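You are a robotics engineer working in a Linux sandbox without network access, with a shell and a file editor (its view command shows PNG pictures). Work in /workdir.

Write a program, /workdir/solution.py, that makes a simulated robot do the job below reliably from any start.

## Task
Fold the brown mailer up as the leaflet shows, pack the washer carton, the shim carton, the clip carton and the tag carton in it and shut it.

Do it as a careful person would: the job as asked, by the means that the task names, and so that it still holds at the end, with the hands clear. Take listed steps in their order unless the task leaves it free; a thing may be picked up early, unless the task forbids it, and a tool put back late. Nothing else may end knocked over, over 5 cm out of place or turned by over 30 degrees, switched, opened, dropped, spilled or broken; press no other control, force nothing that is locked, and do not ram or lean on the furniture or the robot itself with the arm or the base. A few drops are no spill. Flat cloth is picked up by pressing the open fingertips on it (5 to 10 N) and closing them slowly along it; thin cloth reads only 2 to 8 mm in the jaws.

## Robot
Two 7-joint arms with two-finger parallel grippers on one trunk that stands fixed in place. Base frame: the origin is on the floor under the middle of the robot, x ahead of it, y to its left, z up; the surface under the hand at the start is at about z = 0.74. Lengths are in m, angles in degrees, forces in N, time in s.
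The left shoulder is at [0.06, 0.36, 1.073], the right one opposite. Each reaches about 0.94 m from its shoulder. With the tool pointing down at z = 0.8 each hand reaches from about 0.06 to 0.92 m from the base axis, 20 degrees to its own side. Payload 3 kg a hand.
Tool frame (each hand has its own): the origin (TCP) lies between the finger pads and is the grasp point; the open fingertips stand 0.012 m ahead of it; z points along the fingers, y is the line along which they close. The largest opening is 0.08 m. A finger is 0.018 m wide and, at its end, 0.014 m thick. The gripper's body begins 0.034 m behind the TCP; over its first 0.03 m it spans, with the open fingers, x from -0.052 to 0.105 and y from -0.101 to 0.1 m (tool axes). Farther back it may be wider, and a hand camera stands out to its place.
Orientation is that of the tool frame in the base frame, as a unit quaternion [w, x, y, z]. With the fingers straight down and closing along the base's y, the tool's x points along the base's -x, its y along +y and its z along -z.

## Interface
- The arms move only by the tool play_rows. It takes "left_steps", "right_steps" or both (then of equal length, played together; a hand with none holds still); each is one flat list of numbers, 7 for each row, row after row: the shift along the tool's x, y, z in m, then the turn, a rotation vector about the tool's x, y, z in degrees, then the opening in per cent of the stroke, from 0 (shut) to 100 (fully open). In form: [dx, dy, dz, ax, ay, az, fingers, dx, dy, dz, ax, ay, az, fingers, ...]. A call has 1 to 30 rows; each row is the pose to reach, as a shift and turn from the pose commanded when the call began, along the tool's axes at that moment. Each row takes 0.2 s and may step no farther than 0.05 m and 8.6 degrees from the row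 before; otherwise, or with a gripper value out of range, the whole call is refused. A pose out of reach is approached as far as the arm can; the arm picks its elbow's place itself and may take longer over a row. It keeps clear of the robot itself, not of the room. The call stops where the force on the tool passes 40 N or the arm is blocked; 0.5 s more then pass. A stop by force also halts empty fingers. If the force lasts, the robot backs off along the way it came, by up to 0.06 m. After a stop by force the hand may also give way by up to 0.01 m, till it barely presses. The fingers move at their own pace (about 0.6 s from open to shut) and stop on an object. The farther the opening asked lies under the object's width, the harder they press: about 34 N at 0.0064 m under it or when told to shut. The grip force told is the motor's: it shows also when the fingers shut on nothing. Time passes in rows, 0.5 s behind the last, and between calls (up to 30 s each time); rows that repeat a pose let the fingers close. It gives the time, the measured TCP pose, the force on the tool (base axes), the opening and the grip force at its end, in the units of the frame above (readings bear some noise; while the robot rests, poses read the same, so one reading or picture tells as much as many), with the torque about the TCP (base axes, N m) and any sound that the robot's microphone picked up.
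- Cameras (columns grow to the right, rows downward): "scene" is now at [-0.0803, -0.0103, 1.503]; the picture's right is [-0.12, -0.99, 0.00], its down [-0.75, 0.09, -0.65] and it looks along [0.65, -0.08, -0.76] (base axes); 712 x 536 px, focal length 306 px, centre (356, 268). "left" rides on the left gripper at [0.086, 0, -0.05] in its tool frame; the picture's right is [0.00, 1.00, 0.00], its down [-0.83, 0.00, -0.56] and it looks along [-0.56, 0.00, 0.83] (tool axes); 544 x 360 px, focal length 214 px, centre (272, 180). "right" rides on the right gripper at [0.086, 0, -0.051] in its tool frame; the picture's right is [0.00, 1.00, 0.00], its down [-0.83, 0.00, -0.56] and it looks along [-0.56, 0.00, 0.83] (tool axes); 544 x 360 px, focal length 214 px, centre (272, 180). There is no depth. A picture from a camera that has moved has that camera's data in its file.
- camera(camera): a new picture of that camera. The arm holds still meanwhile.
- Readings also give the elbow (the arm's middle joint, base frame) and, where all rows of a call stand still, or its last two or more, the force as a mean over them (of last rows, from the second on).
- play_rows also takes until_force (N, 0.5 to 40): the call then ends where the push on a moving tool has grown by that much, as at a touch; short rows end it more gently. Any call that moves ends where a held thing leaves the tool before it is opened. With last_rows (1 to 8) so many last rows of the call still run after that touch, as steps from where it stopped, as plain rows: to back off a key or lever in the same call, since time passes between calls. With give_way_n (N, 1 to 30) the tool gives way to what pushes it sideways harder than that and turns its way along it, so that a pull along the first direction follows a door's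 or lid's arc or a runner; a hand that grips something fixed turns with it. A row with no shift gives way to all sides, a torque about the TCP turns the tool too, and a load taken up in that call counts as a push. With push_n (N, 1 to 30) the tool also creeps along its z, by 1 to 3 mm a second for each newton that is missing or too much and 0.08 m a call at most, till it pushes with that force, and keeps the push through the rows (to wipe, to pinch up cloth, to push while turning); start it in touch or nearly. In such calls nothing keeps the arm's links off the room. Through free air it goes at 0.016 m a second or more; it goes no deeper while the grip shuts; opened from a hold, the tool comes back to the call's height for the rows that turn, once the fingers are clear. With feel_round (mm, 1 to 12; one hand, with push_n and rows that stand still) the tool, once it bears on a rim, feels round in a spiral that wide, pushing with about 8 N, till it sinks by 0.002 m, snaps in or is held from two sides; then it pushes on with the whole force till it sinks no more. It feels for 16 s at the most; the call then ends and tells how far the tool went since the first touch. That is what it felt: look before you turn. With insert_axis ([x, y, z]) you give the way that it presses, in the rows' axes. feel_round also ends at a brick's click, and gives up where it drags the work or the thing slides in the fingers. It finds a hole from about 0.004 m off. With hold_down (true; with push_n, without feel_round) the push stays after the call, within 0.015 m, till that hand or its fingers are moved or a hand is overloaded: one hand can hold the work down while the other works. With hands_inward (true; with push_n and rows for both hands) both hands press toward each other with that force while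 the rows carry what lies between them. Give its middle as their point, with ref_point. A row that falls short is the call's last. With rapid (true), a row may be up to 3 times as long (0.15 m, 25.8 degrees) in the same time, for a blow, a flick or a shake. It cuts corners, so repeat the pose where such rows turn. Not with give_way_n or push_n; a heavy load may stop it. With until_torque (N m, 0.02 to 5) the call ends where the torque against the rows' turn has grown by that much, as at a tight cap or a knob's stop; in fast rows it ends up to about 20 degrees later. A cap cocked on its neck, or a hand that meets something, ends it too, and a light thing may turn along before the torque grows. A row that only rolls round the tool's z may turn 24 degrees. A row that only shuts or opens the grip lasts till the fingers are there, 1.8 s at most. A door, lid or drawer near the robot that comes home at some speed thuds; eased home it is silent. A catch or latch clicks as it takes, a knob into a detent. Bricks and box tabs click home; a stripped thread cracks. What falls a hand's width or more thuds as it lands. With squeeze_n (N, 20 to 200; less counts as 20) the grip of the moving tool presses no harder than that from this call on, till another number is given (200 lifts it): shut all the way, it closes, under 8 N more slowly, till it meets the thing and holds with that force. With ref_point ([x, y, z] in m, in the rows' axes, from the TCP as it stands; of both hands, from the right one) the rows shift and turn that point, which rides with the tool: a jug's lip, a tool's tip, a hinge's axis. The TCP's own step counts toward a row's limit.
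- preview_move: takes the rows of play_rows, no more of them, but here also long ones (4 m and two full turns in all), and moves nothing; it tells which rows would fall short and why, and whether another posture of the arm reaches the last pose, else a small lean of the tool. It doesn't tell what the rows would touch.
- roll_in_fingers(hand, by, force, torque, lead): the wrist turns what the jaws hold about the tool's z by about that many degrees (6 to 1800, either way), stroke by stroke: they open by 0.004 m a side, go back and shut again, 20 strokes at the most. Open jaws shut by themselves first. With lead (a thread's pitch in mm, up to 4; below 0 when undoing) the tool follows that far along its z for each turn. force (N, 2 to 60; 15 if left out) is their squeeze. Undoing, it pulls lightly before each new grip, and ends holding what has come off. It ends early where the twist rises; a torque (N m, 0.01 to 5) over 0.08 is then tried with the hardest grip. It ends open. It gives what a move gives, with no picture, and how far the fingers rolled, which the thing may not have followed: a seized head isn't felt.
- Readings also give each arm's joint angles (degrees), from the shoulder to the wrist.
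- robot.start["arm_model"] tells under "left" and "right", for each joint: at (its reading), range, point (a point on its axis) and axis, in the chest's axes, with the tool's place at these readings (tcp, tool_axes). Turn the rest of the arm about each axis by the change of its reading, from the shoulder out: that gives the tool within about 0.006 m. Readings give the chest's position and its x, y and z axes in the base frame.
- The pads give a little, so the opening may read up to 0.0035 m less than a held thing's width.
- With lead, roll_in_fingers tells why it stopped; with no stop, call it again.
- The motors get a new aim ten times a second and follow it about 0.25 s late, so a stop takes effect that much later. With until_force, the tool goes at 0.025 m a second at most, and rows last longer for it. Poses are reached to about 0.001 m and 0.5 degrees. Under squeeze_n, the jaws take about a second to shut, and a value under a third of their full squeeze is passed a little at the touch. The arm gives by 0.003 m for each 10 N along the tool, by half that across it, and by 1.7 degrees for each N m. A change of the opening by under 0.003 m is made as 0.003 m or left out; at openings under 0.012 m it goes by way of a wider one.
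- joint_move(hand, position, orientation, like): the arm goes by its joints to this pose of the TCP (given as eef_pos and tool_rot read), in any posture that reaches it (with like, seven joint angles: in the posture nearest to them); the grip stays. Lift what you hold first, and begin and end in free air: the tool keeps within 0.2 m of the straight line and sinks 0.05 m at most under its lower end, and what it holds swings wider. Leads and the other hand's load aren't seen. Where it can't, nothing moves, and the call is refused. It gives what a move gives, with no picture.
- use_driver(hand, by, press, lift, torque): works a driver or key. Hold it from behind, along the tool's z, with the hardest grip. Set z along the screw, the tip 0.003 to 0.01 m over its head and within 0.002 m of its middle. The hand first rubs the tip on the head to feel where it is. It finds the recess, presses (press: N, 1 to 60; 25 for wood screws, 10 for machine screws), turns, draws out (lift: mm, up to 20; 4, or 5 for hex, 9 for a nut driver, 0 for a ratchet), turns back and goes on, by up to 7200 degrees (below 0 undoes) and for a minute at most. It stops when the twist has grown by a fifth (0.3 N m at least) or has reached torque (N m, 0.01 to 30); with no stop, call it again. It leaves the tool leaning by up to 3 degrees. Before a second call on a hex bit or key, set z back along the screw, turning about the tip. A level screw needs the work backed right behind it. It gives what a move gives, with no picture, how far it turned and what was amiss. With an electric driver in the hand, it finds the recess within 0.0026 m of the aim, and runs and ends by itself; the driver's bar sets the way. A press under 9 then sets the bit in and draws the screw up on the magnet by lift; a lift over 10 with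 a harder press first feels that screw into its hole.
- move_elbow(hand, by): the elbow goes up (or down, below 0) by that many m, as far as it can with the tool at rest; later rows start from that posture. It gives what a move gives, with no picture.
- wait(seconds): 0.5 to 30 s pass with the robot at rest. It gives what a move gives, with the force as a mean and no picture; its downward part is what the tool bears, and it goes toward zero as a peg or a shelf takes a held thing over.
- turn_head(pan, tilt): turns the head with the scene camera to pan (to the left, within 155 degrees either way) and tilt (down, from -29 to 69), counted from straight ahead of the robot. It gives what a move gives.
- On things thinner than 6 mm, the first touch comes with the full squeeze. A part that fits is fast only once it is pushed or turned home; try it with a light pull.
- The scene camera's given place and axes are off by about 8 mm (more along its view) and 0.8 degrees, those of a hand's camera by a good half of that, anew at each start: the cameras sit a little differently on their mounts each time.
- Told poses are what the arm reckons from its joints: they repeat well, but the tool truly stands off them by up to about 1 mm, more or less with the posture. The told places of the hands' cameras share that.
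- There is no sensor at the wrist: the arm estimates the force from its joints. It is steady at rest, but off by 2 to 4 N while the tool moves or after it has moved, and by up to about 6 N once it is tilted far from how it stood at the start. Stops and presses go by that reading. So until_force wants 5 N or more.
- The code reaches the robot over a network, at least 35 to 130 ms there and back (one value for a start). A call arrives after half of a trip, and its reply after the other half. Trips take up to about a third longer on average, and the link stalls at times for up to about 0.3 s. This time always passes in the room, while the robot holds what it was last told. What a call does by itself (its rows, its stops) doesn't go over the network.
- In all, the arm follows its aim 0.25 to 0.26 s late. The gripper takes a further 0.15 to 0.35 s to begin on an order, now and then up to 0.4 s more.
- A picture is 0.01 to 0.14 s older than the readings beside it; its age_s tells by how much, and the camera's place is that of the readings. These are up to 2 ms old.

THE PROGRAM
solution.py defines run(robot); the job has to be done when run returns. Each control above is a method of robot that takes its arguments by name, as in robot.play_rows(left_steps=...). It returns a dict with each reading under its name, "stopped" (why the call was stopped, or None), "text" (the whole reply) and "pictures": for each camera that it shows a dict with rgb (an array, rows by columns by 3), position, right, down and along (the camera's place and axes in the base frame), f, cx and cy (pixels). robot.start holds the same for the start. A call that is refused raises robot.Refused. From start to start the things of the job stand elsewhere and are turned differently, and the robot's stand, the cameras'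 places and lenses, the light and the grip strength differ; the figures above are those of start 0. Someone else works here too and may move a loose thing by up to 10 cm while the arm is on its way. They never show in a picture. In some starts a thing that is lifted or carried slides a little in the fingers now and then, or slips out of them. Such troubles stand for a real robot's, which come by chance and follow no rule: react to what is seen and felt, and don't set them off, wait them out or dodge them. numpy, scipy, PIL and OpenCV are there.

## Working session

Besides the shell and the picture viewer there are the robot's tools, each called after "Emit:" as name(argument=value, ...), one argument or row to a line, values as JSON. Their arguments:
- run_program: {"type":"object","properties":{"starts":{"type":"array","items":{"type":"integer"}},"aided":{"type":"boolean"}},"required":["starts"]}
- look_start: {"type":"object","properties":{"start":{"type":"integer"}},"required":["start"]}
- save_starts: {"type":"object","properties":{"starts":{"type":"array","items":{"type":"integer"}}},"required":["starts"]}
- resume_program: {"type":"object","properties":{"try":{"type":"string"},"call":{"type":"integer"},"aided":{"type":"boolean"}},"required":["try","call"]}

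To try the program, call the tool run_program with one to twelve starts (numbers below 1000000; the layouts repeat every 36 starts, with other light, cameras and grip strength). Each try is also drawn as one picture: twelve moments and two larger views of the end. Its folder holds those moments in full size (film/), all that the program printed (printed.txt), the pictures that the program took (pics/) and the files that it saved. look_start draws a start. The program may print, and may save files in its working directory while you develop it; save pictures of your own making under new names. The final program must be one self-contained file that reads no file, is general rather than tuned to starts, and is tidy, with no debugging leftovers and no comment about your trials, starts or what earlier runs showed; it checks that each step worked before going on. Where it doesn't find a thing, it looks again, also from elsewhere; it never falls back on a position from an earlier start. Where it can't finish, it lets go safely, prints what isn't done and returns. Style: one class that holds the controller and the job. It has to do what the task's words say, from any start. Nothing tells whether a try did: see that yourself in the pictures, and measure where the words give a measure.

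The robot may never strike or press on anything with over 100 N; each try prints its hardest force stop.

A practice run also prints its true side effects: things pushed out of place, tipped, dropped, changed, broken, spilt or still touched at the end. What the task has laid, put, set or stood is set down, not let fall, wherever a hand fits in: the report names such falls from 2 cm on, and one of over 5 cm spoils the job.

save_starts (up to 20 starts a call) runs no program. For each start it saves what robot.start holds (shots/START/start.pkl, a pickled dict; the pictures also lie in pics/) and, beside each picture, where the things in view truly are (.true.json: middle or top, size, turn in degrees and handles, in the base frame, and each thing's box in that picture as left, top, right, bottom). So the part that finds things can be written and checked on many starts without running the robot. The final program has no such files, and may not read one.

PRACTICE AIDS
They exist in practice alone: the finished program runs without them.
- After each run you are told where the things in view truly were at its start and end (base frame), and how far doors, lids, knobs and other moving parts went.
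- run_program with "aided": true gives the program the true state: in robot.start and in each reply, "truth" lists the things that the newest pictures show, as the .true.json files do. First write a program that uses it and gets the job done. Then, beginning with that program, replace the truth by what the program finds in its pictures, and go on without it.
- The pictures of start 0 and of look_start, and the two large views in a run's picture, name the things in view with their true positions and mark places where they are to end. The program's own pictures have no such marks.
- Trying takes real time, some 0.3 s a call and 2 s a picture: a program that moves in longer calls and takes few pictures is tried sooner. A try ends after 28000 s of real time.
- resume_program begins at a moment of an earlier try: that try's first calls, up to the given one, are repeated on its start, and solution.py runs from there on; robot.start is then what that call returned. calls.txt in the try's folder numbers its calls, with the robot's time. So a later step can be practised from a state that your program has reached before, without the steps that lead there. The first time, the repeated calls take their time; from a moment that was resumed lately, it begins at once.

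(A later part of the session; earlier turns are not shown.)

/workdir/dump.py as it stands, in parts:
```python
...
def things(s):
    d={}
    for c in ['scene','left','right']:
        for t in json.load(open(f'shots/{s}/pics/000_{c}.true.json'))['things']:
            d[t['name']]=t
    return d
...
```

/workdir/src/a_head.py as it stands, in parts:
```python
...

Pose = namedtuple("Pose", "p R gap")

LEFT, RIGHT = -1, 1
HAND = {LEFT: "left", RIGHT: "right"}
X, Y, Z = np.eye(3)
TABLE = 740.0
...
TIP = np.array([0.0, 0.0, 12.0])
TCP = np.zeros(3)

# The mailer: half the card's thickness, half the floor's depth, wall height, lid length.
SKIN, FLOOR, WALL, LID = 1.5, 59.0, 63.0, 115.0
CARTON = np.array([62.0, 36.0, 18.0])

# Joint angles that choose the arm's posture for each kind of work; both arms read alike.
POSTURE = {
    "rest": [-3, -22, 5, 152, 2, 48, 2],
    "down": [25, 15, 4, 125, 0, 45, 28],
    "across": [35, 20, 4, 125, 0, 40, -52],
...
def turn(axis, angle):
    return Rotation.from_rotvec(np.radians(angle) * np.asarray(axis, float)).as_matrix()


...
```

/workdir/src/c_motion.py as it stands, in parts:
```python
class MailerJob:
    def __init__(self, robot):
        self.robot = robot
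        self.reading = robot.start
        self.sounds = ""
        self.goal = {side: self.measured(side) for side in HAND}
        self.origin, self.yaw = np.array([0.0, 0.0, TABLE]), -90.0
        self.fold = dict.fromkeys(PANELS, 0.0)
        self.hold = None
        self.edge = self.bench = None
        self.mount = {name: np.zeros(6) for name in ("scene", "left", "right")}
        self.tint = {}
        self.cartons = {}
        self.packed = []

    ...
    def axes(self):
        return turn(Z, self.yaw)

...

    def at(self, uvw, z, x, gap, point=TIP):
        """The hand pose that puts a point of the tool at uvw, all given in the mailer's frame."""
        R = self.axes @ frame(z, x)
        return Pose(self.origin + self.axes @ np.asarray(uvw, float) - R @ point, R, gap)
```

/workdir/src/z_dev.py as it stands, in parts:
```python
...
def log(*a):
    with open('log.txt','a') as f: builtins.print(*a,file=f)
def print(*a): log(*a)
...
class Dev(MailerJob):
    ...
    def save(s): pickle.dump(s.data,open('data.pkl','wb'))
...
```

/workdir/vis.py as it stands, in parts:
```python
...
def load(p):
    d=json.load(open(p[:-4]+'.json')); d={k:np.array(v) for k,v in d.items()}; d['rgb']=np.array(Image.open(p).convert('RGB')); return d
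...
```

```bash
cd /workdir && cat st3.py && cat e32.py && cat vis.py mont.py dump.py
```

```text
def wall(b,s,G,w=30,v=-30,du=0): return b.at((s*(94.5+du),v,w),b.F([0,0,-1],[0,-1,0]),g=G/.8)
def hold_wall(b,s):
    h=HAND[s]; b.go(**{h:[wall(b,s,34,110),wall(b,s,34)]},step=.02); b.go(**{h:wall(b,s,0)},hold=5)
def leave_wall(b,s):
    h=HAND[s]; b.go(**{h:wall(b,s,30)},hold=4); b.go(**{h:[wall(b,s,30,100),wall(b,s,30,130,du=90)]},step=.02)
def lidp(lam,u,d,x=0): return np.array([u,59,64.5])+d*ev(lam)+x*ev(lam+90)
def tuck(b,s,lam):
    h=HAND[s]; c,sn=cs(25)
    def p(f,G,out=0):
        t=ev(lam+f); z=-(s*c*U+sn*t); return b.at(lidp(lam,s*64,115)+36*t-out*z,b.F(z,t),(0,0,0),G/.8)
    b.jm(h,*p(0,50,90)[:2],like=[5,30,2,110,80,65,45]); print(b.last[h+'_joint angles'])
    b.go(**{h:[p(0,60,60),p(0,60)]},step=.02); b.go(**{h:p(0,0)},hold=5); b.show('pinch',[h])
    b.go(**{h:[p(f,0) for f in range(10,116,15)]},turn=5,hold=20); b.show('115',[h]); print(b.last[h+'_joint angles'])
    b.go(**{h:[p(f,0) for f in (100,85,70)]}); b.go(**{h:p(70,30)},hold=4); b.go(**{h:p(70,30,80)},step=.02); b.cam(h); b.cam('scene'); b.show('rest',[h])
def tuck2(b,s,lam):
    h=HAND[s]; R=b.F(-ev(lam),s*U)
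    def q(d,a,e,G=None): return b.at(lidp(lam,s*35,d,(a+e)/2),R,g=(a-e if G is None else G)/.8)
    b.go(**{h:(b.cmd[h][0]+[0,0,.07],b.cmd[h][1])})
    b.jm(h,*q(200,31,-10)[:2],like=[31,28,-2,94,13,80,-66])
    b.go(**{h:[q(175,31,-10),q(145,31,-10)]}); print(b.last[h+'_joint angles'])
    for A in ((125,31,-10),(112,31,-10),(98,30,-8),(82,25,-4),(80,12,-2),(80,4.5,-1.5,0)):
        b.go(**{h:q(*A)},step=.006,hold=3); b.show(str(A),[h]); print('   ',b.last[h+'_gripper_width'])
    b.note(b.r.wait(seconds=7)); b.cam('scene'); b.show('held',[h])
    b.go(**{h:[q(80,20,-4),q(85,32,-6),q(150,32,-6)]},step=.008); b.cam(h); b.cam('scene'); b.show('tuck',[h])
def lwing(b,s,lam,d=62,r=40):
    h=HAND[s]; c,sn=cs(10); R=b.F(-(s*c*U+sn*ev(lam)),ev(lam))
    def p(u,a,G,g=None): return b.at(lidp(lam,s*u,d,a-G/2),R,g=(G if g is None else g)/.8)
    b.jm(h,*p(220,-30,40)[:2],like=[5,35,2,115,80,70,45])
    b.go(**{h:[p(170,-40,40),p(122,-40,40)]},step=.02); b.show('behind',[h]); way=[]
    for f in (0,25,45,60,75,90):
        c,sn=cs(f); a=r*sn-1.5*c-14+8*c; way.append(p(87+r*c+1.5*sn+2*(f>0),a,40))
    b.go(**{h:way},step=.008); b.show('90',[h])
    b.go(**{h:p(58,24,32)},step=.006,hold=1); b.show('in',[h])
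    b.go(**{h:p(58,7.5,9)},step=.003,hold=3); b.note(b.r.wait(seconds=6)); b.cam('scene'); b.show('sq',[h])
    b.go(**{h:[p(58,24,30),p(125,24,30),p(200,24,30)]},step=.012); b.cam(h); b.cam('scene'); b.show('out',[h])
def down_hold(b,s,v=20,t=40,w=63.5):
    h=HAND[s]; c,sn=cs(t); R=b.F([-s*sn,0,-c],[s,0,0])
    b.go(**{h:[b.at((s*150,v,130),R,g=0),b.at((s*101,v,80),R,g=0)]},step=.02); f0=b.force(h)
    for w in (66,63,61,59,57,55,53):
        b.go(**{h:b.at((s*100,v,w),R,g=0)},step=.004,hold=2); b.show('down',[h])
        if (b.force(h)-f0)[2]>9: break
def shut(b,s):
    h=HAND[s]; R=b.F([0,0,-1],[s,0,0])
    def p(lam,d=104,x=-1.5,dv=0): return b.at(lidp(lam,0,d,x)+[0,14+dv,0],R,g=0)
    b.go(**{h:[b.at((s*150,60,230),R,g=0),b.at((0,140,230),R,g=0),p(63,100,dv=25)]}); print(b.last[h+'_joint angles'])
    for lam in (90,110,130,140,145,150,155,160,165,170,175,178,180,181):
        b.go(**{h:p(lam)},step=.006,hold=2); b.cam(h); b.show(str(lam))
        if abs(b.L(b.T['brown mailer']['centre'])[1])>10: return
    b.note(b.r.wait(seconds=6)); b.show('held')
    b.go(**{h:p(170)},step=.004,hold=3); b.show('170'); b.go(**{h:p(180,x=-100)},step=.01,hold=3); b.cam('scene'); b.show('off')
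    b.note(b.r.wait(seconds=10)); b.cam('scene'); b.show('later')
def shut(b,s):
    h=HAND[s]; R=b.F([0,0,-1],[s,0,0])
    def p(lam,d,G=None,x=-1.5,dv=0,phi=113):
        q=lidp(lam,0,d,x)+[0,dv,0]
        if G is None:
            V=lidp(lam,0,115); G=q[1]-(V[1]-1.5+(q[2]-V[2])/np.tan(np.radians(lam+phi)))
        return b.at(q-[0,G/2,0],R,g=G/.8)
    b.go(**{h:[b.at((s*150,60,240),R,g=98),b.at((0,95,240),R,g=98),p(63,100,78,dv=15)]}); print(b.last[h+'_joint angles'])
    b.go(**{h:[p(l,d,78) for l,d in ((90,98),(105,96),(120,92),(130,86),(138,80))]},step=.008); b.cam(h); b.show('138')
    for A in ((138,80,60),(138,80,45),(140,79),(145,76),(150,70),(155,66),(160,64),(160,66,78),(165,85,78),(170,95,78),(175,100,78),(178,100,78),(180,100,78),(181.5,100,78)):
        b.go(**{h:p(*A)},step=.006,hold=2); b.cam(h); b.show(str(A))
        if abs(b.L(b.T['brown mailer']['centre'])[1])>10: return
    b.note(b.r.wait(seconds=6)); b.show('held')
    b.go(**{h:p(170,100,78)},step=.004,hold=3); b.show('170'); b.go(**{h:p(180,100,78,x=-100)},step=.01,hold=3); b.cam('scene'); b.show('off')
    b.note(b.r.wait(seconds=10)); b.cam('scene'); b.show('later')
def down_hold(b,s,v=10,t=40):
    h=HAND[s]; c,sn=cs(t); R=b.F([-s*sn,0,-c],[s,0,0])
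    b.go(**{h:[b.at((s*150,v,130),R,g=75),b.at((s*100,v,80),R,g=75)]},step=.02); f0=b.force(h)
    for w in (66,63,61,59,57,55,53):
        b.go(**{h:b.at((s*100,v,w),R)},step=.004,hold=2); b.show('down',[h])
        if (b.force(h)-f0)[2]>13: break
def shut(b,s,G=37):
    h=HAND[s]; R=b.F([0,0,-1],[s,0,0])
    def p(lam,d,x=-1.5,dv=0,dw=0,G=G): return b.at(lidp(lam,-s*20,d,x)+[0,dv-G/2,dw],R,g=G/.8)
    b.go(**{h:[b.at((s*150,60,240),R,g=G/.8),p(63,115,dv=8,dw=50),p(63,115,dv=8,dw=-12)]}); b.cam(h); b.show('on')
    b.go(**{h:[p(l,d) for l,d in ((90,100),(105,98),(120,93),(130,88),(138,83))]},step=.008); b.cam(h); b.show('138')
    for A in ((142,80),(145,79),(148,78),(151,78),(155,78),(160,77)):
        b.go(**{h:p(*A)},step=.006,hold=2); b.cam(h); b.show(str(A))
        if abs(b.L(b.T['brown mailer']['centre'])[1])>10: return
    b.go(**{h:p(160,77,dw=2)[:2]+(98,)},hold=4); b.cam(h); b.show('open')
    for A in ((163,85),(170,95),(175,100),(178,100),(180,100),(181.5,100)):
        b.go(**{h:p(*A,G=78)},step=.006,hold=2); b.cam(h); b.show(str(A))
        if abs(b.L(b.T['brown mailer']['centre'])[1])>10: return
    b.note(b.r.wait(seconds=6)); b.show('held')
    b.go(**{h:p(170,100,G=78)},step=.004,hold=3); b.show('170'); b.go(**{h:p(180,100,G=78,x=-100)},step=.01,hold=3); b.cam('scene'); b.show('off')
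    b.note(b.r.wait(seconds=10)); b.cam('scene'); b.show('later')
def shut(b,s,G=36):
    h=HAND[s]; R=b.F([0,0,-1],[s,0,0])
    def p(lam,d,x=-1.5,dv=0,dw=0,G=G): return b.at(lidp(lam,-s*20,d,x)+[0,dv-G/2,dw],R,g=G/.8)
    b.go(**{h:[b.at((s*150,60,240),R,g=98),p(63,115,dv=10,dw=50,G=78),p(63,115,dv=10,dw=-12,G=78)]}); b.cam(h); b.show('on')
    b.go(**{h:p(90,101,G=78)},step=.008); b.go(**{h:p(90,101,G=78)[:2]+(G/.8,)},hold=3); b.cam(h); b.show('fork')
    b.go(**{h:[p(l,d) for l,d in ((105,99),(120,94),(130,89),(138,84))]},step=.008); b.cam(h); b.show('138')
    for A in ((142,81),(145,79),(148,78),(151,78),(155,78),(160,78),(165,79),(170,80),(175,81),(178,82),(180,82),(181.5,82),(183,82)):
        b.go(**{h:p(*A)},step=.006,hold=2); b.cam(h); b.show(str(A))
        if abs(b.L(b.T['brown mailer']['centre'])[1])>10: return
        if b.force(h)[2]>22: break
    b.note(b.r.wait(seconds=6)); b.show('held')
    b.go(**{h:p(170,80)},step=.004,hold=3); b.show('170'); b.go(**{h:p(180,80,x=-100)},step=.01,hold=3); b.cam('scene'); b.show('off')
    b.note(b.r.wait(seconds=10)); b.cam('scene'); b.show('later')
def shut(b,s,G=40):
    h=HAND[s]
    def p(lam,psi,phi,out=0,dx=0):
        cd,sd=cs(lam-psi); c,sn=cs(phi); d=115-G*sd+(1.5+(G*cd-1.5)*c)/sn
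        return b.at(lidp(lam,-s*20,d,-1.5-dx)+G/2*ev(psi+90)+out*ev(psi),b.F(-ev(psi),s*U),g=G/.8)
    b.jm(h,*p(63,50,90,90)[:2],like=[31,28,-2,94,13,80,-66]); print(b.last[h+'_joint angles'])
    b.go(**{h:[p(63,50,90,50,3),p(63,50,90,10,3),p(63,50,97,0,1)]},step=.01); b.cam(h); b.show('on')
    b.go(**{h:[p(l,ps,f) for l,ps,f in ((75,58,95),(90,70,92),(105,82,92),(120,94,92),(135,104,96))]},step=.01); b.cam(h); b.show('135')
    for A in ((141,108,106),(146,110,114),(151,110,114),(156,110,113),(161,110,108)):
        b.go(**{h:p(*A)},step=.006,hold=0); b.cam(h); b.show(str(A))
        if abs(b.L(b.T['brown mailer']['centre'])[1])>10: return
    print(b.last[h+'_joint angles'])
    def q(lam,psi,d): return b.at(lidp(lam,-s*20,d,-1.5)+G/2*ev(psi+90),b.F(-ev(psi),s*U),g=G/.8)
    for A in ((165,100,76),(170,90,76),(175,90,74),(178,90,72),(180,90,70),(182,90,70),(184,90,70)):
        b.go(**{h:q(*A)},step=.006,hold=2); b.cam(h); b.show(str(A))
        if abs(b.L(b.T['brown mailer']['centre'])[1])>10: return
        if b.force(h)[2]>22: break
    b.note(b.r.wait(seconds=6)); b.show('held')
    b.go(**{h:b.at((-s*20,-30,160),b.cmd[h][1])},step=.01,hold=3); b.cam('scene'); b.show('off')
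    for i in range(3): b.note(b.r.wait(seconds=15)); b.cam('scene'); b.show('later')
def main(b):
    b.o=np.array([.444,-.001,.74]); b.M=rot([0,0,1],-90); b.cam('scene')
    lwing(b,1,65)
    leave_wall(b,-1); b.go(left=wall(b,-1,30,170,du=180))
    b.go(right=(b.cmd['right'][0]+[0,0,.05],b.cmd['right'][1]))
    b.jm('right',*wall(b,1,34,130,du=60)[:2],like=[35,17,6,149,-6,15,-43])
    hold_wall(b,1); b.show('hold')
    lwing(b,-1,63)
    leave_wall(b,1); b.go(right=wall(b,1,30,260,du=90)); b.cam('scene'); b.setM(); b.show('left')
    b.jm('left',*b.at((-170,20,150),b.F([.64,0,-.77],[-1,0,0])),like=[23,19,4,140,88,34,-145])
    down_hold(b,-1); shut(b,1)
import numpy as np, json, cv2
from PIL import Image
def load(p):
    d=json.load(open(p[:-4]+'.json')); d={k:np.array(v) for k,v in d.items()}; d['rgb']=np.array(Image.open(p).convert('RGB')); return d
def proj(c,P):
    d=np.asarray(P)-c['position']; z=d@c['along']
    return np.stack([c['cx']+c['f']*(d@c['right'])/z,c['cy']+c['f']*(d@c['down'])/z],-1)
def rect(c,o,yaw,ur,vr,res,z):
    u,v=np.meshgrid(np.arange(ur[0],ur[1],res),np.arange(vr[1],vr[0],-res)); a=np.radians(yaw)
    P=np.stack([o[0]+u*np.cos(a)-v*np.sin(a),o[1]+u*np.sin(a)+v*np.cos(a),u*0+z],-1)
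    q=(proj(c,P)-0.5).astype(np.float32); return cv2.remap(c['rgb'],q[...,0],q[...,1],cv2.INTER_CUBIC)
import sys,glob
from PIL import Image, ImageDraw
# mont.py out cols scale files...
out,cols,sc=sys.argv[1],int(sys.argv[2]),float(sys.argv[3]); fs=sys.argv[4:]
ims=[]
for f in fs:
    m=Image.open(f).convert('RGB'); m=m.resize((int(m.width*sc),int(m.height*sc)),Image.LANCZOS); ImageDraw.Draw(m).text((3,3),'/'.join(f.split('/')[-3::2]),fill=(255,255,0)); ims.append(m)
w=max(m.width for m in ims); h=max(m.height for m in ims)
W=Image.new('RGB',(w*cols,h*((len(ims)+cols-1)//cols)))
for i,m in enumerate(ims): W.paste(m,(w*(i%cols),h*(i//cols)))
W.save(out)
import json,pickle,glob
import numpy as np
def things(s):
    d={}
    for c in ['scene','left','right']:
        for t in json.load(open(f'shots/{s}/pics/000_{c}.true.json'))['things']:
            d[t['name']]=t
    return d
if __name__=='__main__':
  for s in range(36):
    d=things(s); m=d.get('brown mailer')
    st=pickle.load(open(f'shots/{s}/start.pkl','rb'))
    print(s,m['centre'],m['size'],m['yaw'],d.get('brown mailer inside',{}).get('size'),st['chest position'],len(d))
    print('    ',[(k.split()[0],v['centre'][:2],v['yaw']) for k,v in d.items() if 'carton' in k],set(tuple(v['size']) for k,v in d.items() if 'carton' in k),[(k,v['centre'][:2]) for k,v in d.items() if 'carton' not in k and 'mailer' not in k])
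```

View /workdir/start0/pics/000_scene.png

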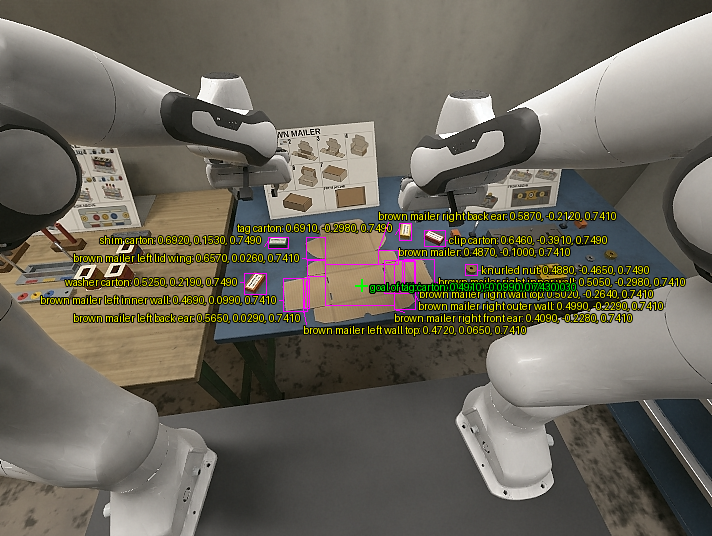

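```bash
cd /workdir && ls runs/049*/pics | head -80 | tr '\n' ' '; ls runs/050_start1/ runs/050_start1/pics | tr '\n' ' '; python3 -c "
from dump import *
d=things(0)
for k,v in d.items(): print(k,v)
" | cut -c1-330
```

```text
242_scene.json 242_scene.png 243_scene.json 243_scene.png 251_scene.json 251_scene.png 253_right.json 253_right.png 254_scene.json 254_scene.png 269_scene.json 269_scene.png 271_left.json 271_left.png 272_scene.json 272_scene.png 276_scene.json 276_scene.png 285_right.json 285_right.png 288_right.json 288_right.png 290_right.json 290_right.png 292_right.json 292_right.png 294_right.json 294_right.png 296_right.json 296_right.png 298_right.json 298_right.png 300_right.json 300_right.png 302_right.json 302_right.png 304_right.json 304_right.png 306_right.json 306_right.png 308_right.json 308_right.png 310_right.json 310_right.png 312_right.json 312_right.png 316_scene.json 316_scene.png 318_scene.json 318_scene.png 320_scene.json 320_scene.png 322_scene.json 322_scene.png runs/050_start1/: calls.txt data.pkl film film.png log.txt pics printed.txt solution.py  runs/050_start1/pics: 000_left.json 000_left.png 000_right.json 000_right.png 000_scene.json 000_scene.png 006_scene.json 006_scene.png 008_left.json 008_left.png 011_left.json 011_left.png 013_left.json 013_left.png 018_right.json 018_right.png 021_right.json 021_right.png 023_right.json 023_right.png 031_left.json 031_left.png 032_right.json 032_right.png 044_left.json 044_left.png 045_right.json 045_right.png 059_right.json 059_right.png 064_right.json 064_right.png 069_right.json 069_right.png brown mailer {'name': 'brown mailer', 'centre': [0.487, -0.1, 0.741], 'size': [0.196, 0.118, 0.003], 'yaw': -85.0, 'tilt': 0, 'foot_top_z': [0.74, 0.743], 'box': [333, 65, 490, 157]}
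washer carton {'name': 'washer carton', 'centre': [0.525, 0.219, 0.749], 'size': [0.062, 0.036, 0.018], 'yaw': -28.0, 'tilt': 0, 'foot_top_z': [0.74, 0.758]}
brown mailer inside {'name': 'brown mailer inside', 'top': [0.491, -0.099, 0.743], 'size': [0.152, 0.091], 'yaw': -85.0}
shim carton {'name': 'shim carton', 'centre': [0.692, 0.153, 0.749], 'size': [0.062, 0.036, 0.018], 'yaw': -98.0, 'tilt': 0, 'foot_top_z': [0.74, 0.758], 'box': [471, 208, 518, 229]}
clip carton {'name': 'clip carton', 'centre': [0.646, -0.391, 0.749], 'size': [0.062, 0.036, 0.018], 'yaw': -133.0, 'tilt': 0, 'foot_top_z': [0.74, 0.758], 'box': [201, 183, 240, 216]}
tag carton {'name': 'tag carton', 'centre': [0.691, -0.298, 0.749], 'size': [0.062, 0.036, 0.018], 'yaw': -19.0, 'tilt': 0, 'foot_top_z': [0.74, 0.758], 'box': [257, 202, 284, 233]}
brown mailer right inner wall {'name': 'brown mailer right inner wall', 'centre': [0.505, -0.298, 0.741], 'handles': [[0.507, -0.321, 0.741]], 'moves': 'turns', 'axis': [-1.0, -0.09, 0.0], 'pivot': [0.502, -0.267, 0.741], 'now': 0.0, 'shut_open': [90.0, 0.0], 'box': [245, 87, 292, 159]}
brown mailer right wall top {'name': 'brown mailer right wall top', 'centre': [0.502, -0.264, 0.741], 'moves': 'turns', 'axis': [-1.0, -0.09, 0.0], 'pivot': [0.501, -0.26, 0.741], 'now': 0.0, 'shut_open': [90.0, 0.0], 'box': [289, 86, 296, 158]}
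brown mailer right outer wall {'name': 'brown mailer right outer wall', 'centre': [0.499, -0.229, 0.741], 'moves': 'turns', 'axis': [-1.0, -0.09, 0.0], 'pivot': [0.496, -0.198, 0.741], 'now': -0.0, 'shut_open': [90.0, 0.0], 'box': [293, 79, 340, 160]}
brown mailer right front ear {'name': 'brown mailer right front ear', 'centre': [0.409, -0.228, 0.741], 'handles': [[0.415, -0.249, 0.741]], 'moves': 'turns', 'axis': [-1.0, -0.09, 0.0], 'pivot': [0.405, -0.202, 0.741], 'now': -0.0, 'shut_open': [90.0, 0.0], 'box': [301, 25, 347, 81]}
brown mailer left lid wing {'name': 'brown mailer left lid wing', 'centre': [0.657, 0.026, 0.741], 'handles': [[0.667, 0.05, 0.741]], 'moves': 'turns', 'axis': [1.0, 0.09, 0.0], 'pivot': [0.656, 0.003, 0.741], 'now': 0.0, 'shut_open': [90.0, 0.0], 'box': [417, 180, 454, 222]}
brown mailer right back ear {'name': 'brown mailer right back ear', 'centre': [0.587, -0.212, 0.741], 'handles': [[0.585, -0.233, 0.741]], 'moves': 'turns', 'axis': [-1.0, -0.09, 0.0], 'pivot': [0.586, -0.186, 0.741], 'now': 0.0, 'shut_open': [90.0, 0.0], 'box': [302, 157, 335, 186]}
brown mailer left back ear {'name': 'brown mailer left back ear', 'centre': [0.565, 0.029, 0.741], 'handles': [[0.559, 0.049, 0.741]], 'moves': 'turns', 'axis': [1.0, 0.09, 0.0], 'pivot': [0.569, 0.003, 0.741], 'now': 0.0, 'shut_open': [90.0, 0.0], 'box': [440, 146, 486, 178]}
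knurled nut {'name': 'knurled nut', 'centre': [0.488, -0.465, 0.749], 'size': [0.034, 0.034, 0.018], 'yaw': -90.0, 'tilt': 0, 'foot_top_z': [0.74, 0.758], 'box': [143, 106, 170, 131]}
brown mailer left inner wall {'name': 'brown mailer left inner wall', 'centre': [0.469, 0.099, 0.741], 'handles': [[0.467, 0.122, 0.741]], 'moves': 'turns', 'axis': [1.0, 0.09, 0.0], 'pivot': [0.472, 0.068, 0.741], 'now': 0.0, 'shut_open': [90.0, 0.0], 'box': [501, 65, 544, 142]}
brown mailer left wall top {'name': 'brown mailer left wall top', 'centre': [0.472, 0.065, 0.741], 'moves': 'turns', 'axis': [1.0, 0.09, 0.0], 'pivot': [0.473, 0.061, 0.741], 'now': 0.0, 'shut_open': [90.0, 0.0], 'box': [497, 63, 544, 142]}
```

```bash
cd /workdir && D=$(ls -d runs/049*)/pics; python3 mont.py m1.png 2 1.5 $D/253_right.png $D/271_left.png $D/285_right.png runs/050_start1/pics/013_left.png; python3 - <<'E'
from PIL import Image
import glob
D=glob.glob('runs/049*')[0]+'/pics/'
W=Image.new('RGB',(1500,500))
for i,n in enumerate(['242','276','322']):
    W.paste(Image.open(D+n+'_scene.png').crop((270,200,420,350)).resize((500,500),Image.BICUBIC),(500*i,0))
W.save('m2.png')
E
```

```text
(no output)
```

View /workdir/m1.png

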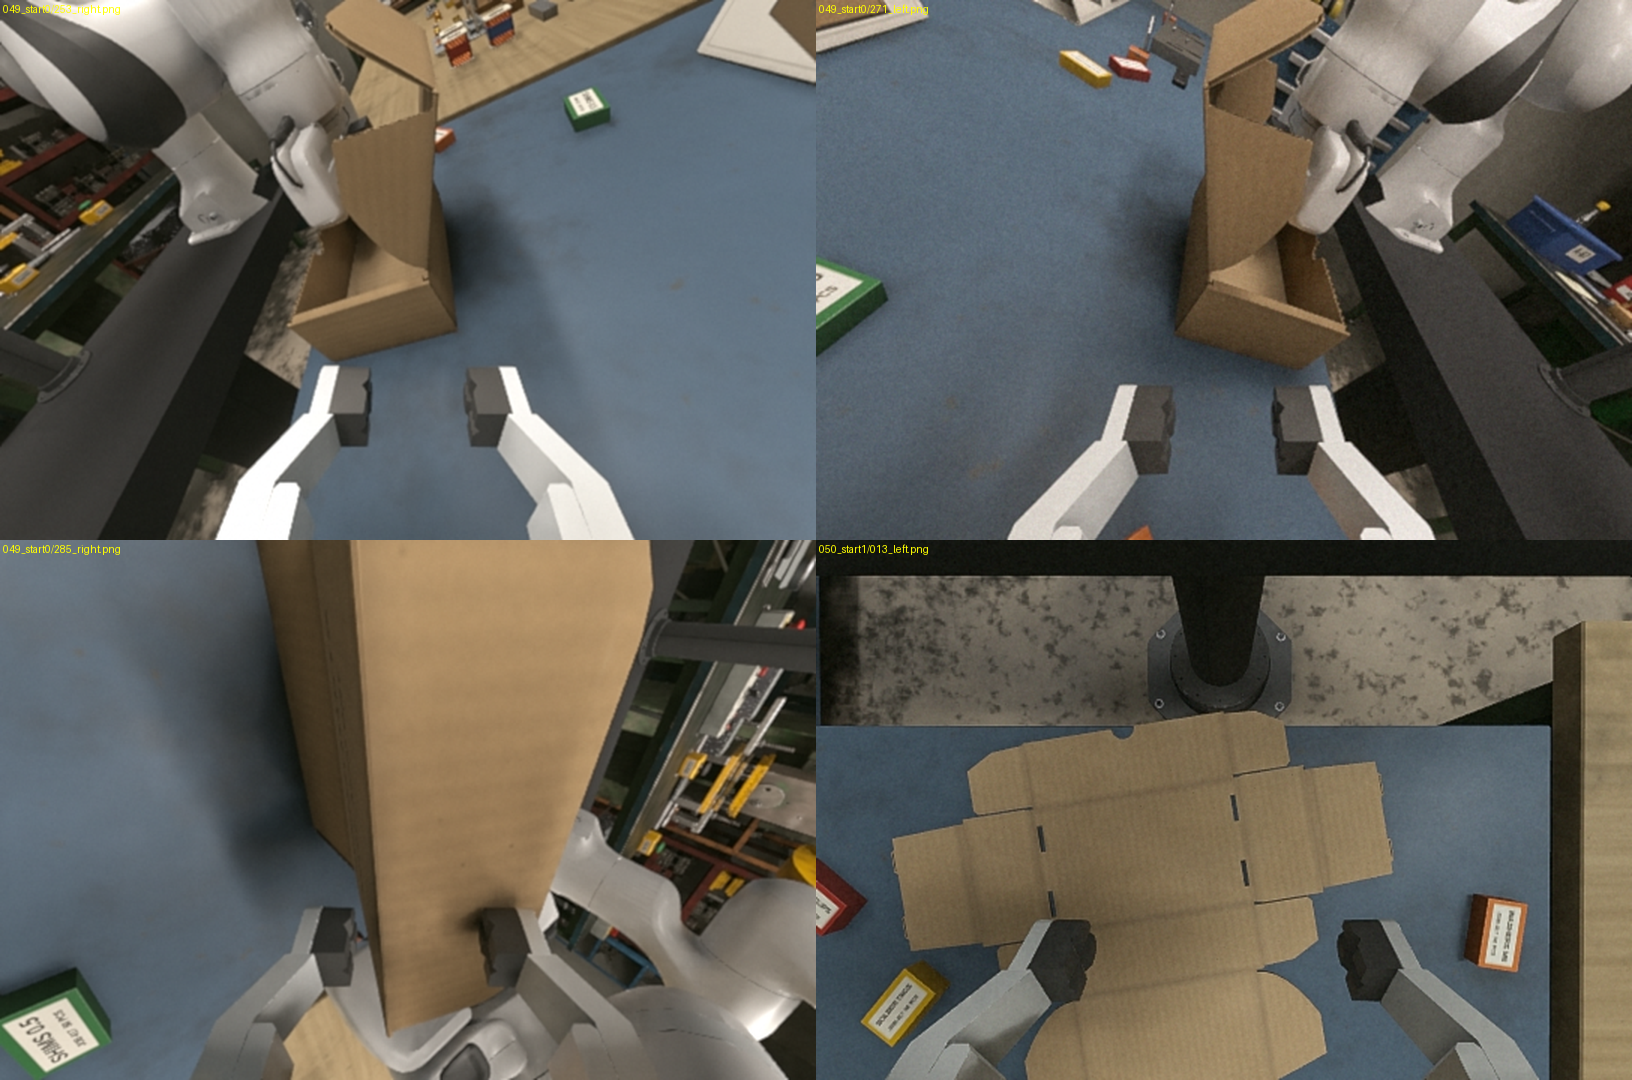

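View /workdir/m2.png

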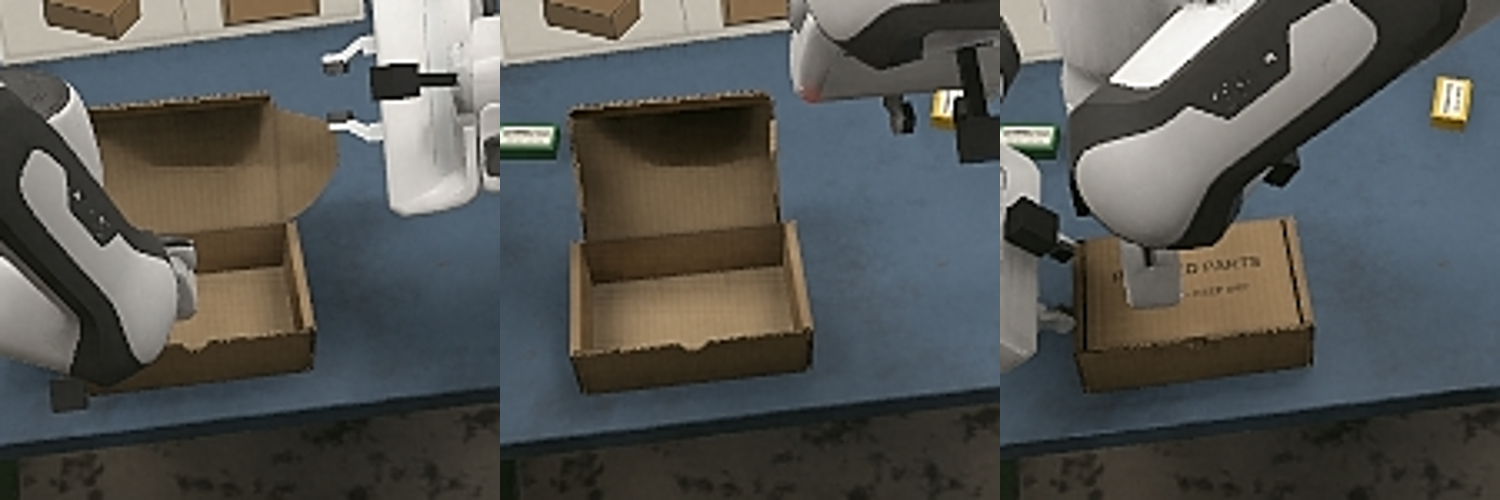

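```bash
cd /workdir
cat > src/b_model.py <<'E'
def part(name, side):
    return name + ("+" if side > 0 else "-")


def die_line():
    """The panels of the blank: each with its parent, its crease and its convex outline."""
    def whole(*half):
        return [*half, *((-u, v) for u, v in reversed(half))]

    cuts = {
        "floor": (None, (0, 0), Y, whole((98, -59), (98, 59))),
        "front": ("floor", (0, -59), -Y, whole((95, -122), (95, -59))),
        "back": ("floor", (0, 59), Y, whole((95, 59), (95, 122))),
        "lid": ("back", (0, 122), Y, whole((87, 122), (87, 237))),
        "tuck": ("lid", (0, 237), Y, whole((82, 237), (82, 275), (76, 286), (62, 291))),
    }
    ear = [(95, 62), (149, 62), (149, 104), (124, 118), (95, 120)]
    for side in HAND:
        for name, parent, crease, outline in (
                ("front ear", "front", 95, [(u, -v) for u, v in ear]),
                ("back ear", "back", 95, ear),
                ("wing", "lid", 87, [(87, 124), (110, 137), (125, 153), (139, 172), (139, 209), (87, 227)]),
                ("side", "floor", 98, [(98, -60), (161, -60), (161, 60), (98, 60)]),
                ("rim", part("side", side), 161, [(161, -58), (168, -58), (168, 58), (161, 58)]),
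                ("lining", part("rim", side), 168, [(168, -56), (227.5, -53), (227.5, 53), (168, 56)])):
            cuts[part(name, side)] = (parent, (side * crease, 0), side * X, [(side * u, v) for u, v in outline])
    panels = {}
    for name, (parent, crease, reach, outline) in cuts.items():
        corners = np.column_stack([outline, np.full(len(outline), SKIN)])
        runs = np.roll(corners, -1, axis=0) - corners
        outward = np.cross(runs, Z) / np.linalg.norm(runs, axis=1, keepdims=True)
        outward *= np.sign(outward[0] @ (corners[0] - corners.mean(axis=0)))
        panels[name] = Panel(parent, np.array([*crease, SKIN]), np.cross(reach, Z), corners, outward)
    return panels


PANELS = die_line()


def placings(fold):
    """Turn and shift of each panel, from the flat blank to the mailer with these crease angles."""
    placed = {None: (np.eye(3), np.zeros(3))}
    for name, panel in PANELS.items():
        R, t = placed[panel.parent]
        spin = turn(panel.axis, fold[name])
        placed[name] = R @ spin, t + R @ (panel.pivot - spin @ panel.pivot)
    return placed


def rim_points(name, pitch=5.0):
    """Points round a panel on both of its faces, with the normals of the cut and of the face there."""
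    panel, found = PANELS[name], []
    for a, b, outward in zip(panel.corners, np.roll(panel.corners, -1, axis=0), panel.outward):
        count = int(np.linalg.norm(b - a) / pitch)
        found += [(a + (i + 1) / (count + 1) * (b - a) + SKIN * face, outward, face)
                  for i in range(count) for face in (Z, -Z)]
    return np.array(found).transpose(1, 0, 2)


RIMS = {name: rim_points(name) for name in PANELS}


def first_card(eye, points, placed, skip=None):
    """How far along the way from the eye to each point the first panel lies (1 is at the point)."""
    first = np.full(len(points), np.inf)
    for name, panel in PANELS.items():
        if name == skip:
            continue
        R, t = placed[name]
        start, ways = (eye - t) @ R, (points - eye) @ R
        share = (SKIN - start[2]) / np.where(np.abs(ways[:, 2]) < 1e-9, 1e-9, ways[:, 2])
        beyond = (start + share[:, None] * ways) @ panel.outward.T - np.sum(panel.corners * panel.outward, axis=1)
        first = np.where((share > 0) & (beyond.max(axis=1) < 1), np.minimum(first, share), first)
    return first


def contour(name, eye, placed):
    """The points of a panel's rim that bound it as seen from the eye, and the way out of it at each."""
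    R, t = placed[name]
    points, cuts, faces = RIMS[name]
    sight = points - (eye - t) @ R
    bounding = np.sum(sight * cuts, axis=1) * np.sum(sight * faces, axis=1) < 0
    out = np.cross(sight, np.cross(cuts, faces))
    out *= (np.sign(np.sum(out * (cuts + faces), axis=1)) / np.linalg.norm(out, axis=1))[:, None]
    return points[bounding] @ R.T + t, out[bounding] @ R.T


def silhouette(eye, fold):
    """The points where the mailer's outline stands against its background, and the way out at each."""
    placed = placings(fold)
    points, out = map(np.concatenate, zip(*(contour(name, eye, placed) for name in PANELS)))
    clear = np.isinf(first_card(eye, points + 2.5 * out, placed))
    clear &= np.isinf(first_card(eye, points + 6 * out, placed))
    return points[clear], out[clear]


def project(view, points):
    local = (points - view.eye) @ view.axes
    return view.centre + view.focal * local[..., :2] / np.maximum(local[..., 2:], 1.0)


def cast(view, pixels, height):
    """Where the rays of these pixels meet a level plane."""
    rays = np.concatenate([(pixels - view.centre) / view.focal, np.ones_like(pixels[..., :1])], -1) @ view.axes.T
    return view.eye + rays * (height - view.eye[2]) / np.minimum(rays[..., 2:], -1e-3)


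def sample(image, pixels):
    """The image's values at a two-dimensional array of pixel positions; NaN outside it."""
    pixels = np.clip(pixels, -50, 5000).astype(np.float32)
    return cv2.remap(image, pixels[..., 0], pixels[..., 1], cv2.INTER_LINEAR,
                     borderMode=cv2.BORDER_CONSTANT, borderValue=(np.nan,) * 4)


def remounted(view, error):
    """The view with its camera shifted and turned in its own axes."""
    return view._replace(eye=view.eye + view.axes @ error[:3], axes=view.axes @ turn(error[3:], 1))

E
python3 - <<'E'
import re
p='/workdir/src/a_head.py'; s=open(p).read()
s=s.replace('Pose = namedtuple("Pose", "p R gap")\n','''Pose = namedtuple("Pose", "p R gap")
Panel = namedtuple("Panel", "parent pivot axis corners outward")
View = namedtuple("View", "camera eye axes focal centre tones")
Carton = namedtuple("Carton", "p yaw size")
''')
open(p,'w').write(s)
E
cat > off.py <<'E'
# offline helpers
import pickle,glob,sys,os,cv2,numpy as np
src=''.join(open(f).read() for f in sorted(glob.glob('/workdir/src/[a-w]_*.py')))
exec(compile(src,'built','exec'),globals())
def data(run):
    D=pickle.load(open(glob.glob(f'/workdir/runs/{run}')[0]+'/data.pkl','rb'))
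    for d in D: d['pic']['rgb']=cv2.imdecode(d['png'],1)
    return D
E
python3 - <<'E'
from off import *
for run in ('050_start1','050_start12'):
  for d in data(run):
    p=d['pic']; m=d['truth']['brown mailer']; rgb=cv2.GaussianBlur(p['rgb'].astype(np.float32),(0,0),1.5)
    v=View(d['cam'],np.array(p['position'])*1000,np.column_stack([p['right'],p['down'],p['along']]),p['f'],np.array([p['cx'],p['cy']])-.5,None)
    o=np.array([m['centre'][0]*1000,m['centre'][1]*1000,740]); R=turn(Z,m['yaw'])
    pts,out=silhouette((v.eye-o)@R,dict.fromkeys(PANELS,0.))
    L=np.log(rgb+4); T=np.dstack([L[...,0]-L[...,2],2*L[...,1]-L[...,0]-L[...,2],L[...,1]])
    a=sample(T,project(v,(pts-14*out)@R.T+o)[None])[0]; b=sample(T,project(v,(pts+14*out)@R.T+o)[None])[0]
    print(run,d['cam'],d['tag'],len(pts),np.round(np.nanmedian(a,0),2),np.round(np.nanmedian(b,0),2),np.round(np.nanpercentile(b[:,0],[10,25]),2))
E
```

```text
050_start1 scene survey 315 [0.41 0.1  5.06] [-0.27  0.03  4.64] [-0.32 -0.31]
050_start1 left A 316 [0.42 0.14 5.05] [-0.3   0.07  4.64] [-0.33 -0.32]
050_start1 left B 318 [0.43 0.14 4.98] [-0.29  0.07  4.61] [-0.33 -0.32]
050_start1 left C 319 [0.43 0.14 4.77] [-0.22  0.07  4.4 ] [-0.33 -0.3 ]
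050_start1 right A 315 [0.44 0.13 4.99] [-0.27  0.06  4.56] [-0.31 -0.3 ]
050_start1 right B 319 [0.44 0.13 4.94] [-0.24  0.05  4.58] [-0.29 -0.26]
050_start1 right C 319 [0.44 0.12 4.9 ] [-0.22  0.05  4.53] [-0.3  -0.28]
050_start1 left cage 321 [0.42 0.14 5.07] [-0.28  0.08  4.67] [-0.31 -0.29]
050_start1 right cage 310 [0.43 0.12 4.73] [-0.21  0.06  4.36] [-0.31 -0.29]
050_start1 left slid 321 [0.42 0.14 5.05] [-0.3   0.08  4.65] [-0.32 -0.32]
050_start1 right slid 312 [0.44 0.12 4.85] [-0.22  0.07  4.31] [-0.3  -0.28]
050_start1 right front24 320 [0.43 0.12 5.  ] [-0.23  0.05  4.67] [-0.29 -0.27]
050_start1 right front126 320 [0.43 0.12 4.87] [-0.21  0.05  4.55] [-0.29 -0.27]
050_start1 right frontrest 320 [0.43 0.12 4.95] [-0.22  0.05  4.6 ] [-0.29 -0.27]
050_start12 scene survey 316 [0.44 0.09 5.03] [-0.22  0.02  4.63] [-0.27 -0.25]
050_start12 left A 315 [0.42 0.11 4.91] [-0.3   0.04  4.49] [-0.33 -0.32]
050_start12 left B 315 [0.42 0.11 4.99] [-0.29  0.04  4.59] [-0.32 -0.31]
050_start12 left C 315 [0.42 0.11 4.9 ] [-0.24  0.03  4.54] [-0.3  -0.27]
050_start12 right A 318 [0.45 0.1  5.16] [-0.26  0.03  4.76] [-0.28 -0.27]
050_start12 right B 320 [0.45 0.11 5.03] [-0.23  0.03  4.66] [-0.27 -0.26]
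050_start12 right C 318 [0.45 0.11 5.08] [-0.21  0.02  4.74] [-0.27 -0.24]
050_start12 left cage 310 [0.41 0.1  4.81] [-0.29  0.04  4.53] [-0.31 -0.31]
050_start12 right cage 321 [0.45 0.1  5.08] [-0.25  0.04  4.67] [-0.28 -0.27]
050_start12 left slid 312 [0.42 0.11 4.94] [-0.21  0.04  4.43] [-0.31 -0.3 ]
050_start12 right slid 321 [0.45 0.1  5.08] [-0.27  0.04  4.68] [-0.28 -0.28]
050_start12 right front24 320 [0.44 0.1  5.1 ] [-0.23  0.03  4.72] [-0.28 -0.27]
050_start12 right front126 320 [0.44 0.1  4.85] [-0.19  0.03  4.63] [-0.28 -0.27]
050_start12 right frontrest 320 [0.44 0.1  5.02] [-0.22  0.03  4.65] [-0.28 -0.27]
```

```bash
cd /workdir && cat > src/d_vision.py <<'E'
    # ------------------------------------------------------------------ seeing

    def look(self, camera):
        return self.view_of(camera, self.robot.camera(camera=camera)["pictures"][camera])

    def view_of(self, camera, picture):
        """A picture as tones (warmth and greenness, counted from the card's, and brightness)."""
        smooth = cv2.GaussianBlur(picture["rgb"].astype(np.float32), (0, 0), 0.6)
        red, green, blue = np.log(smooth + 4).transpose(2, 0, 1)
        tones = np.dstack([red - blue, 2 * green - red - blue, green]) - self.tint[camera]
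        view = View(camera, 1000 * np.array(picture["position"]),
                    np.column_stack([picture[axis] for axis in ("right", "down", "along")]), picture["f"],
                    np.array([picture["cx"], picture["cy"]]) - 0.5, tones.astype(np.float32))
        return remounted(view, self.mount[camera])

    def outline_edges(self, view, reach, panels):
        """Pairs points of the mailer's outline with the nearest step from card to table in the view."""
        points, out = silhouette(self.local(view.eye), self.fold, panels)
        pixels = project(view, self.world(points))
        normals = project(view, self.world(points + out)) - pixels
        normals /= np.linalg.norm(normals, axis=1, keepdims=True) + 1e-9
        offsets = np.arange(-reach - 3, reach + 3.6, 0.5)
        warmth = sample(view.tones, pixels[:, None] + offsets[:, None] * normals[:, None])[..., 0] - BLUE / 2
        level = np.lib.stride_tricks.sliding_window_view(warmth, 3, axis=1).mean(axis=2) + BLUE / 2
        before, after = warmth[:, 6:-7], warmth[:, 7:-6]
        step = (before > 0) & (after <= 0) & (level[:, :-11] > -0.22) & (np.abs(level[:, 11:] - BLUE) < 0.18)
        spot = np.where(step, offsets[6:-7] + 0.5 * before / np.maximum(before - after, 1e-6), np.inf)
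        spot = spot[np.arange(len(spot)), np.abs(spot).argmin(axis=1)]
        found = np.isfinite(spot)
        return points[found], normals[found], pixels[found] + spot[found, None] * normals[found]

    def fit_mailer(self, views, panels=tuple(PANELS), reaches=(14, 7, 3, 2), calibrate=False):
        """Fits the mailer's place to its outline in the views, and if asked the cameras' mounts too.

        Tells how many points of the outline then agree with each view.
        """
        cameras = sorted({view.camera for view in views}) if calibrate else []
        spread = np.array([MOUNT_SPREAD[camera == "scene"] for camera in cameras]).ravel()
        guess = np.array([*self.origin[:2], self.yaw, *np.zeros(len(spread))])

        def seen(values):
            errors = dict(zip(cameras, values[3:].reshape(-1, 6)))
            return [remounted(view, errors[view.camera]) for view in views] if calibrate else views

        def misses(values):
            origin, axes = np.array([*values[:2], TABLE]), turn(Z, values[2])
            return [np.sum((project(view, points @ axes.T + origin) - targets) * normals, axis=1)
                    for view, (points, normals, targets) in zip(seen(values), pairs)]

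        for reach in reaches:
            pairs = [self.outline_edges(view, reach, panels) for view in seen(guess)]
            last = guess[:3]
            guess = least_squares(
                lambda values: np.concatenate([*misses(values), values[3:] / spread, (values[:3] - last) / 10]),
                guess, loss="cauchy", f_scale=reach / 3).x
            self.origin, self.yaw = np.array([*guess[:2], TABLE]), guess[2]
        for camera, error in zip(cameras, guess[3:].reshape(-1, 6)):
            self.mount[camera] = self.mount[camera] + error
        return [int(np.sum(np.abs(miss) < 1.2)) for miss in misses(guess)]

E
python3 - <<'E'
p='/workdir/src/b_model.py'; s=open(p).read()
s=s.replace('def silhouette(eye, fold):','def silhouette(eye, fold, panels):').replace('for name in PANELS)))\n    clear','for name in panels)))\n    clear')
open(p,'w').write(s)
p='/workdir/src/c_motion.py'; s=open(p).read()
s=s.replace('''        self.mount = {name: np.zeros(6) for name in ("scene", "left", "right")}
        self.tint = {}
''','''        self.mount = {camera: np.zeros(6) for camera in CAMERAS}
        self.tint = {camera: np.array([0.43, 0.11, 0.0]) for camera in CAMERAS}
''')
s=s.replace('''    def at(self, uvw''','''    def world(self, uvw):
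        return self.origin + np.asarray(uvw, float) @ self.axes.T

    def at(self, uvw''').replace("Pose(self.origin + self.axes @ np.asarray(uvw, float) - R @ point, R, gap)","Pose(self.world(uvw) - R @ point, R, gap)")
open(p,'w').write(s)
p='/workdir/src/a_head.py'; s=open(p).read()
s=s.replace('''TCP = np.zeros(3)
''','''TCP = np.zeros(3)
LENS = np.array([86.0, 0.0, -50.0])

# How far off a hand camera's and the head camera's mount may be: three shifts, three turns.
CAMERAS = ("scene", "left", "right")
MOUNT_SPREAD = ([4, 4, 6, 0.5, 0.5, 0.5], [8, 8, 14, 0.8, 0.8, 0.8])

# Tones are log(red / blue) and log(green^2 / (red blue)), counted from those of the card.
BLUE = -0.69
''')
open(p,'w').write(s)
E
cat >> off.py <<'E'
class Fake:
    start={h+k:v for h in('left','right') for k,v in(('_tool_rot',[0,0,1,0]),('_eef_pos',[0,0,1]),('_gripper_width',.08))}
def job(): return MailerJob(Fake())
def tpose(d):
    m=d['truth']['brown mailer']; return np.array([m['centre'][0]*1000,m['centre'][1]*1000,740.]),m['yaw']
E
python3 - <<'E'
from off import *
import time
for run in ('050_start1','050_start12'):
  D=data(run); j=job(); o,y=tpose(D[0]); j.origin,j.yaw=o+[8,-7,0],y+2
  t=time.time(); V=[j.view_of(d['cam'],d['pic']) for d in D[:7]]
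  n=j.fit_mailer(V,calibrate=True); print(run,n,np.round(j.origin-o,1),round(j.yaw-y,2),time.time()-t); print({k:np.round(v,2).tolist() for k,v in j.mount.items()})
  # residual by outline position
  R={}
  for d in D[1:7]:
    v=j.view_of(d['cam'],d['pic']); P,N,T=j.outline_edges(v,4,PANELS)
    q=j.local(cast(v,T,0*T[:,:1]+j.world(P)[:,2:]))
    for p,r in zip(P,q-P): R.setdefault((abs(round(p[0])),round(p[1])),[]).append([r[0]*np.sign(p[0]),r[1]])
  if run=='050_start1': R1=R
  for d in D[7:]:
    o,y=tpose(d); j.origin,j.yaw=o+[4,-3,0],y+1; 
    pan=PANELS if not d['tag'].startswith('front') else [k for k in PANELS if 'front' not in k]
    if d['tag'].startswith('front'): j.fold['front']={'front24':24,'front126':126,'frontrest':76}[d['tag']]
    t=time.time(); n=j.fit_mailer([j.view_of(d['cam'],d['pic'])],pan); print(d['cam'],d['tag'],n,np.round(j.origin-o,1),round(j.yaw-y,2),round(time.time()-t,2))
import matplotlib; matplotlib.use('Agg'); import matplotlib.pyplot as plt
plt.figure(figsize=(9,13))
for k in R:
    r=np.median(R[k]+R1.get(k,[]),0); plt.plot(*k,'k.',ms=2); plt.plot([k[0],k[0]+5*r[0]],[k[1],k[1]+5*r[1]],'r')
plt.axis('equal'); plt.grid(); plt.tight_layout(); plt.savefig('m1.png',dpi=70)
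E
```

```text
050_start1 [267, 248, 249, 159, 242, 250, 118] [0.9 0.8 0. ] 0.09 0.4358937740325928
{'scene': [5.38, 1.6, 32.41, 0.27, -0.02, 0.47], 'left': [1.91, -2.42, -0.78, -0.07, 0.07, 0.0], 'right': [-1.68, 2.41, -4.78, 0.29, 0.36, -0.05]}
left cage [91] [1.6 0.5 0. ] 0.97 0.04
right cage [71] [ 2.8 -1.3  0. ] -0.36 0.04
left slid [115] [1.8 0.8 0. ] 0.26 0.04
right slid [106] [ 1.  -2.7  0. ] -0.21 0.04
right front24 [171] [0.1 2.1 0. ] -0.18 0.03
right front126 [187] [-0.4  1.1  0. ] -0.08 0.03
right frontrest [174] [-0.4  1.6  0. ] 0.4 0.03
050_start12 [299, 270, 273, 121, 264, 266, 118] [-0.4 -1.7  0. ] -0.13 0.40038633346557617
{'scene': [-8.7, -2.71, 14.97, -0.43, 0.21, 0.14], 'left': [-0.86, 2.25, 0.0, 0.57, -0.06, 0.2], 'right': [3.06, 3.39, 5.69, 0.6, 0.22, -0.09]}
left cage [102] [ 1.8 -1.8  0. ] 0.22 0.04
right cage [48] [ 0.2 -2.   0. ] -1.21 0.04
left slid [116] [-1.1  1.5  0. ] 0.3 0.04
right slid [111] [ 1.  -0.1  0. ] -0.3 0.04
right front24 [160] [-0.3  1.1  0. ] 0.18 0.04
right front126 [177] [-0.4  1.4  0. ] -0.03 0.03
right frontrest [153] [-0.4  1.2  0. ] -0.06 0.03Traceback (most recent call last):
  File "<stdin>", line 19, in <module>
ModuleNotFoundError: No module named 'matplotlib'
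```

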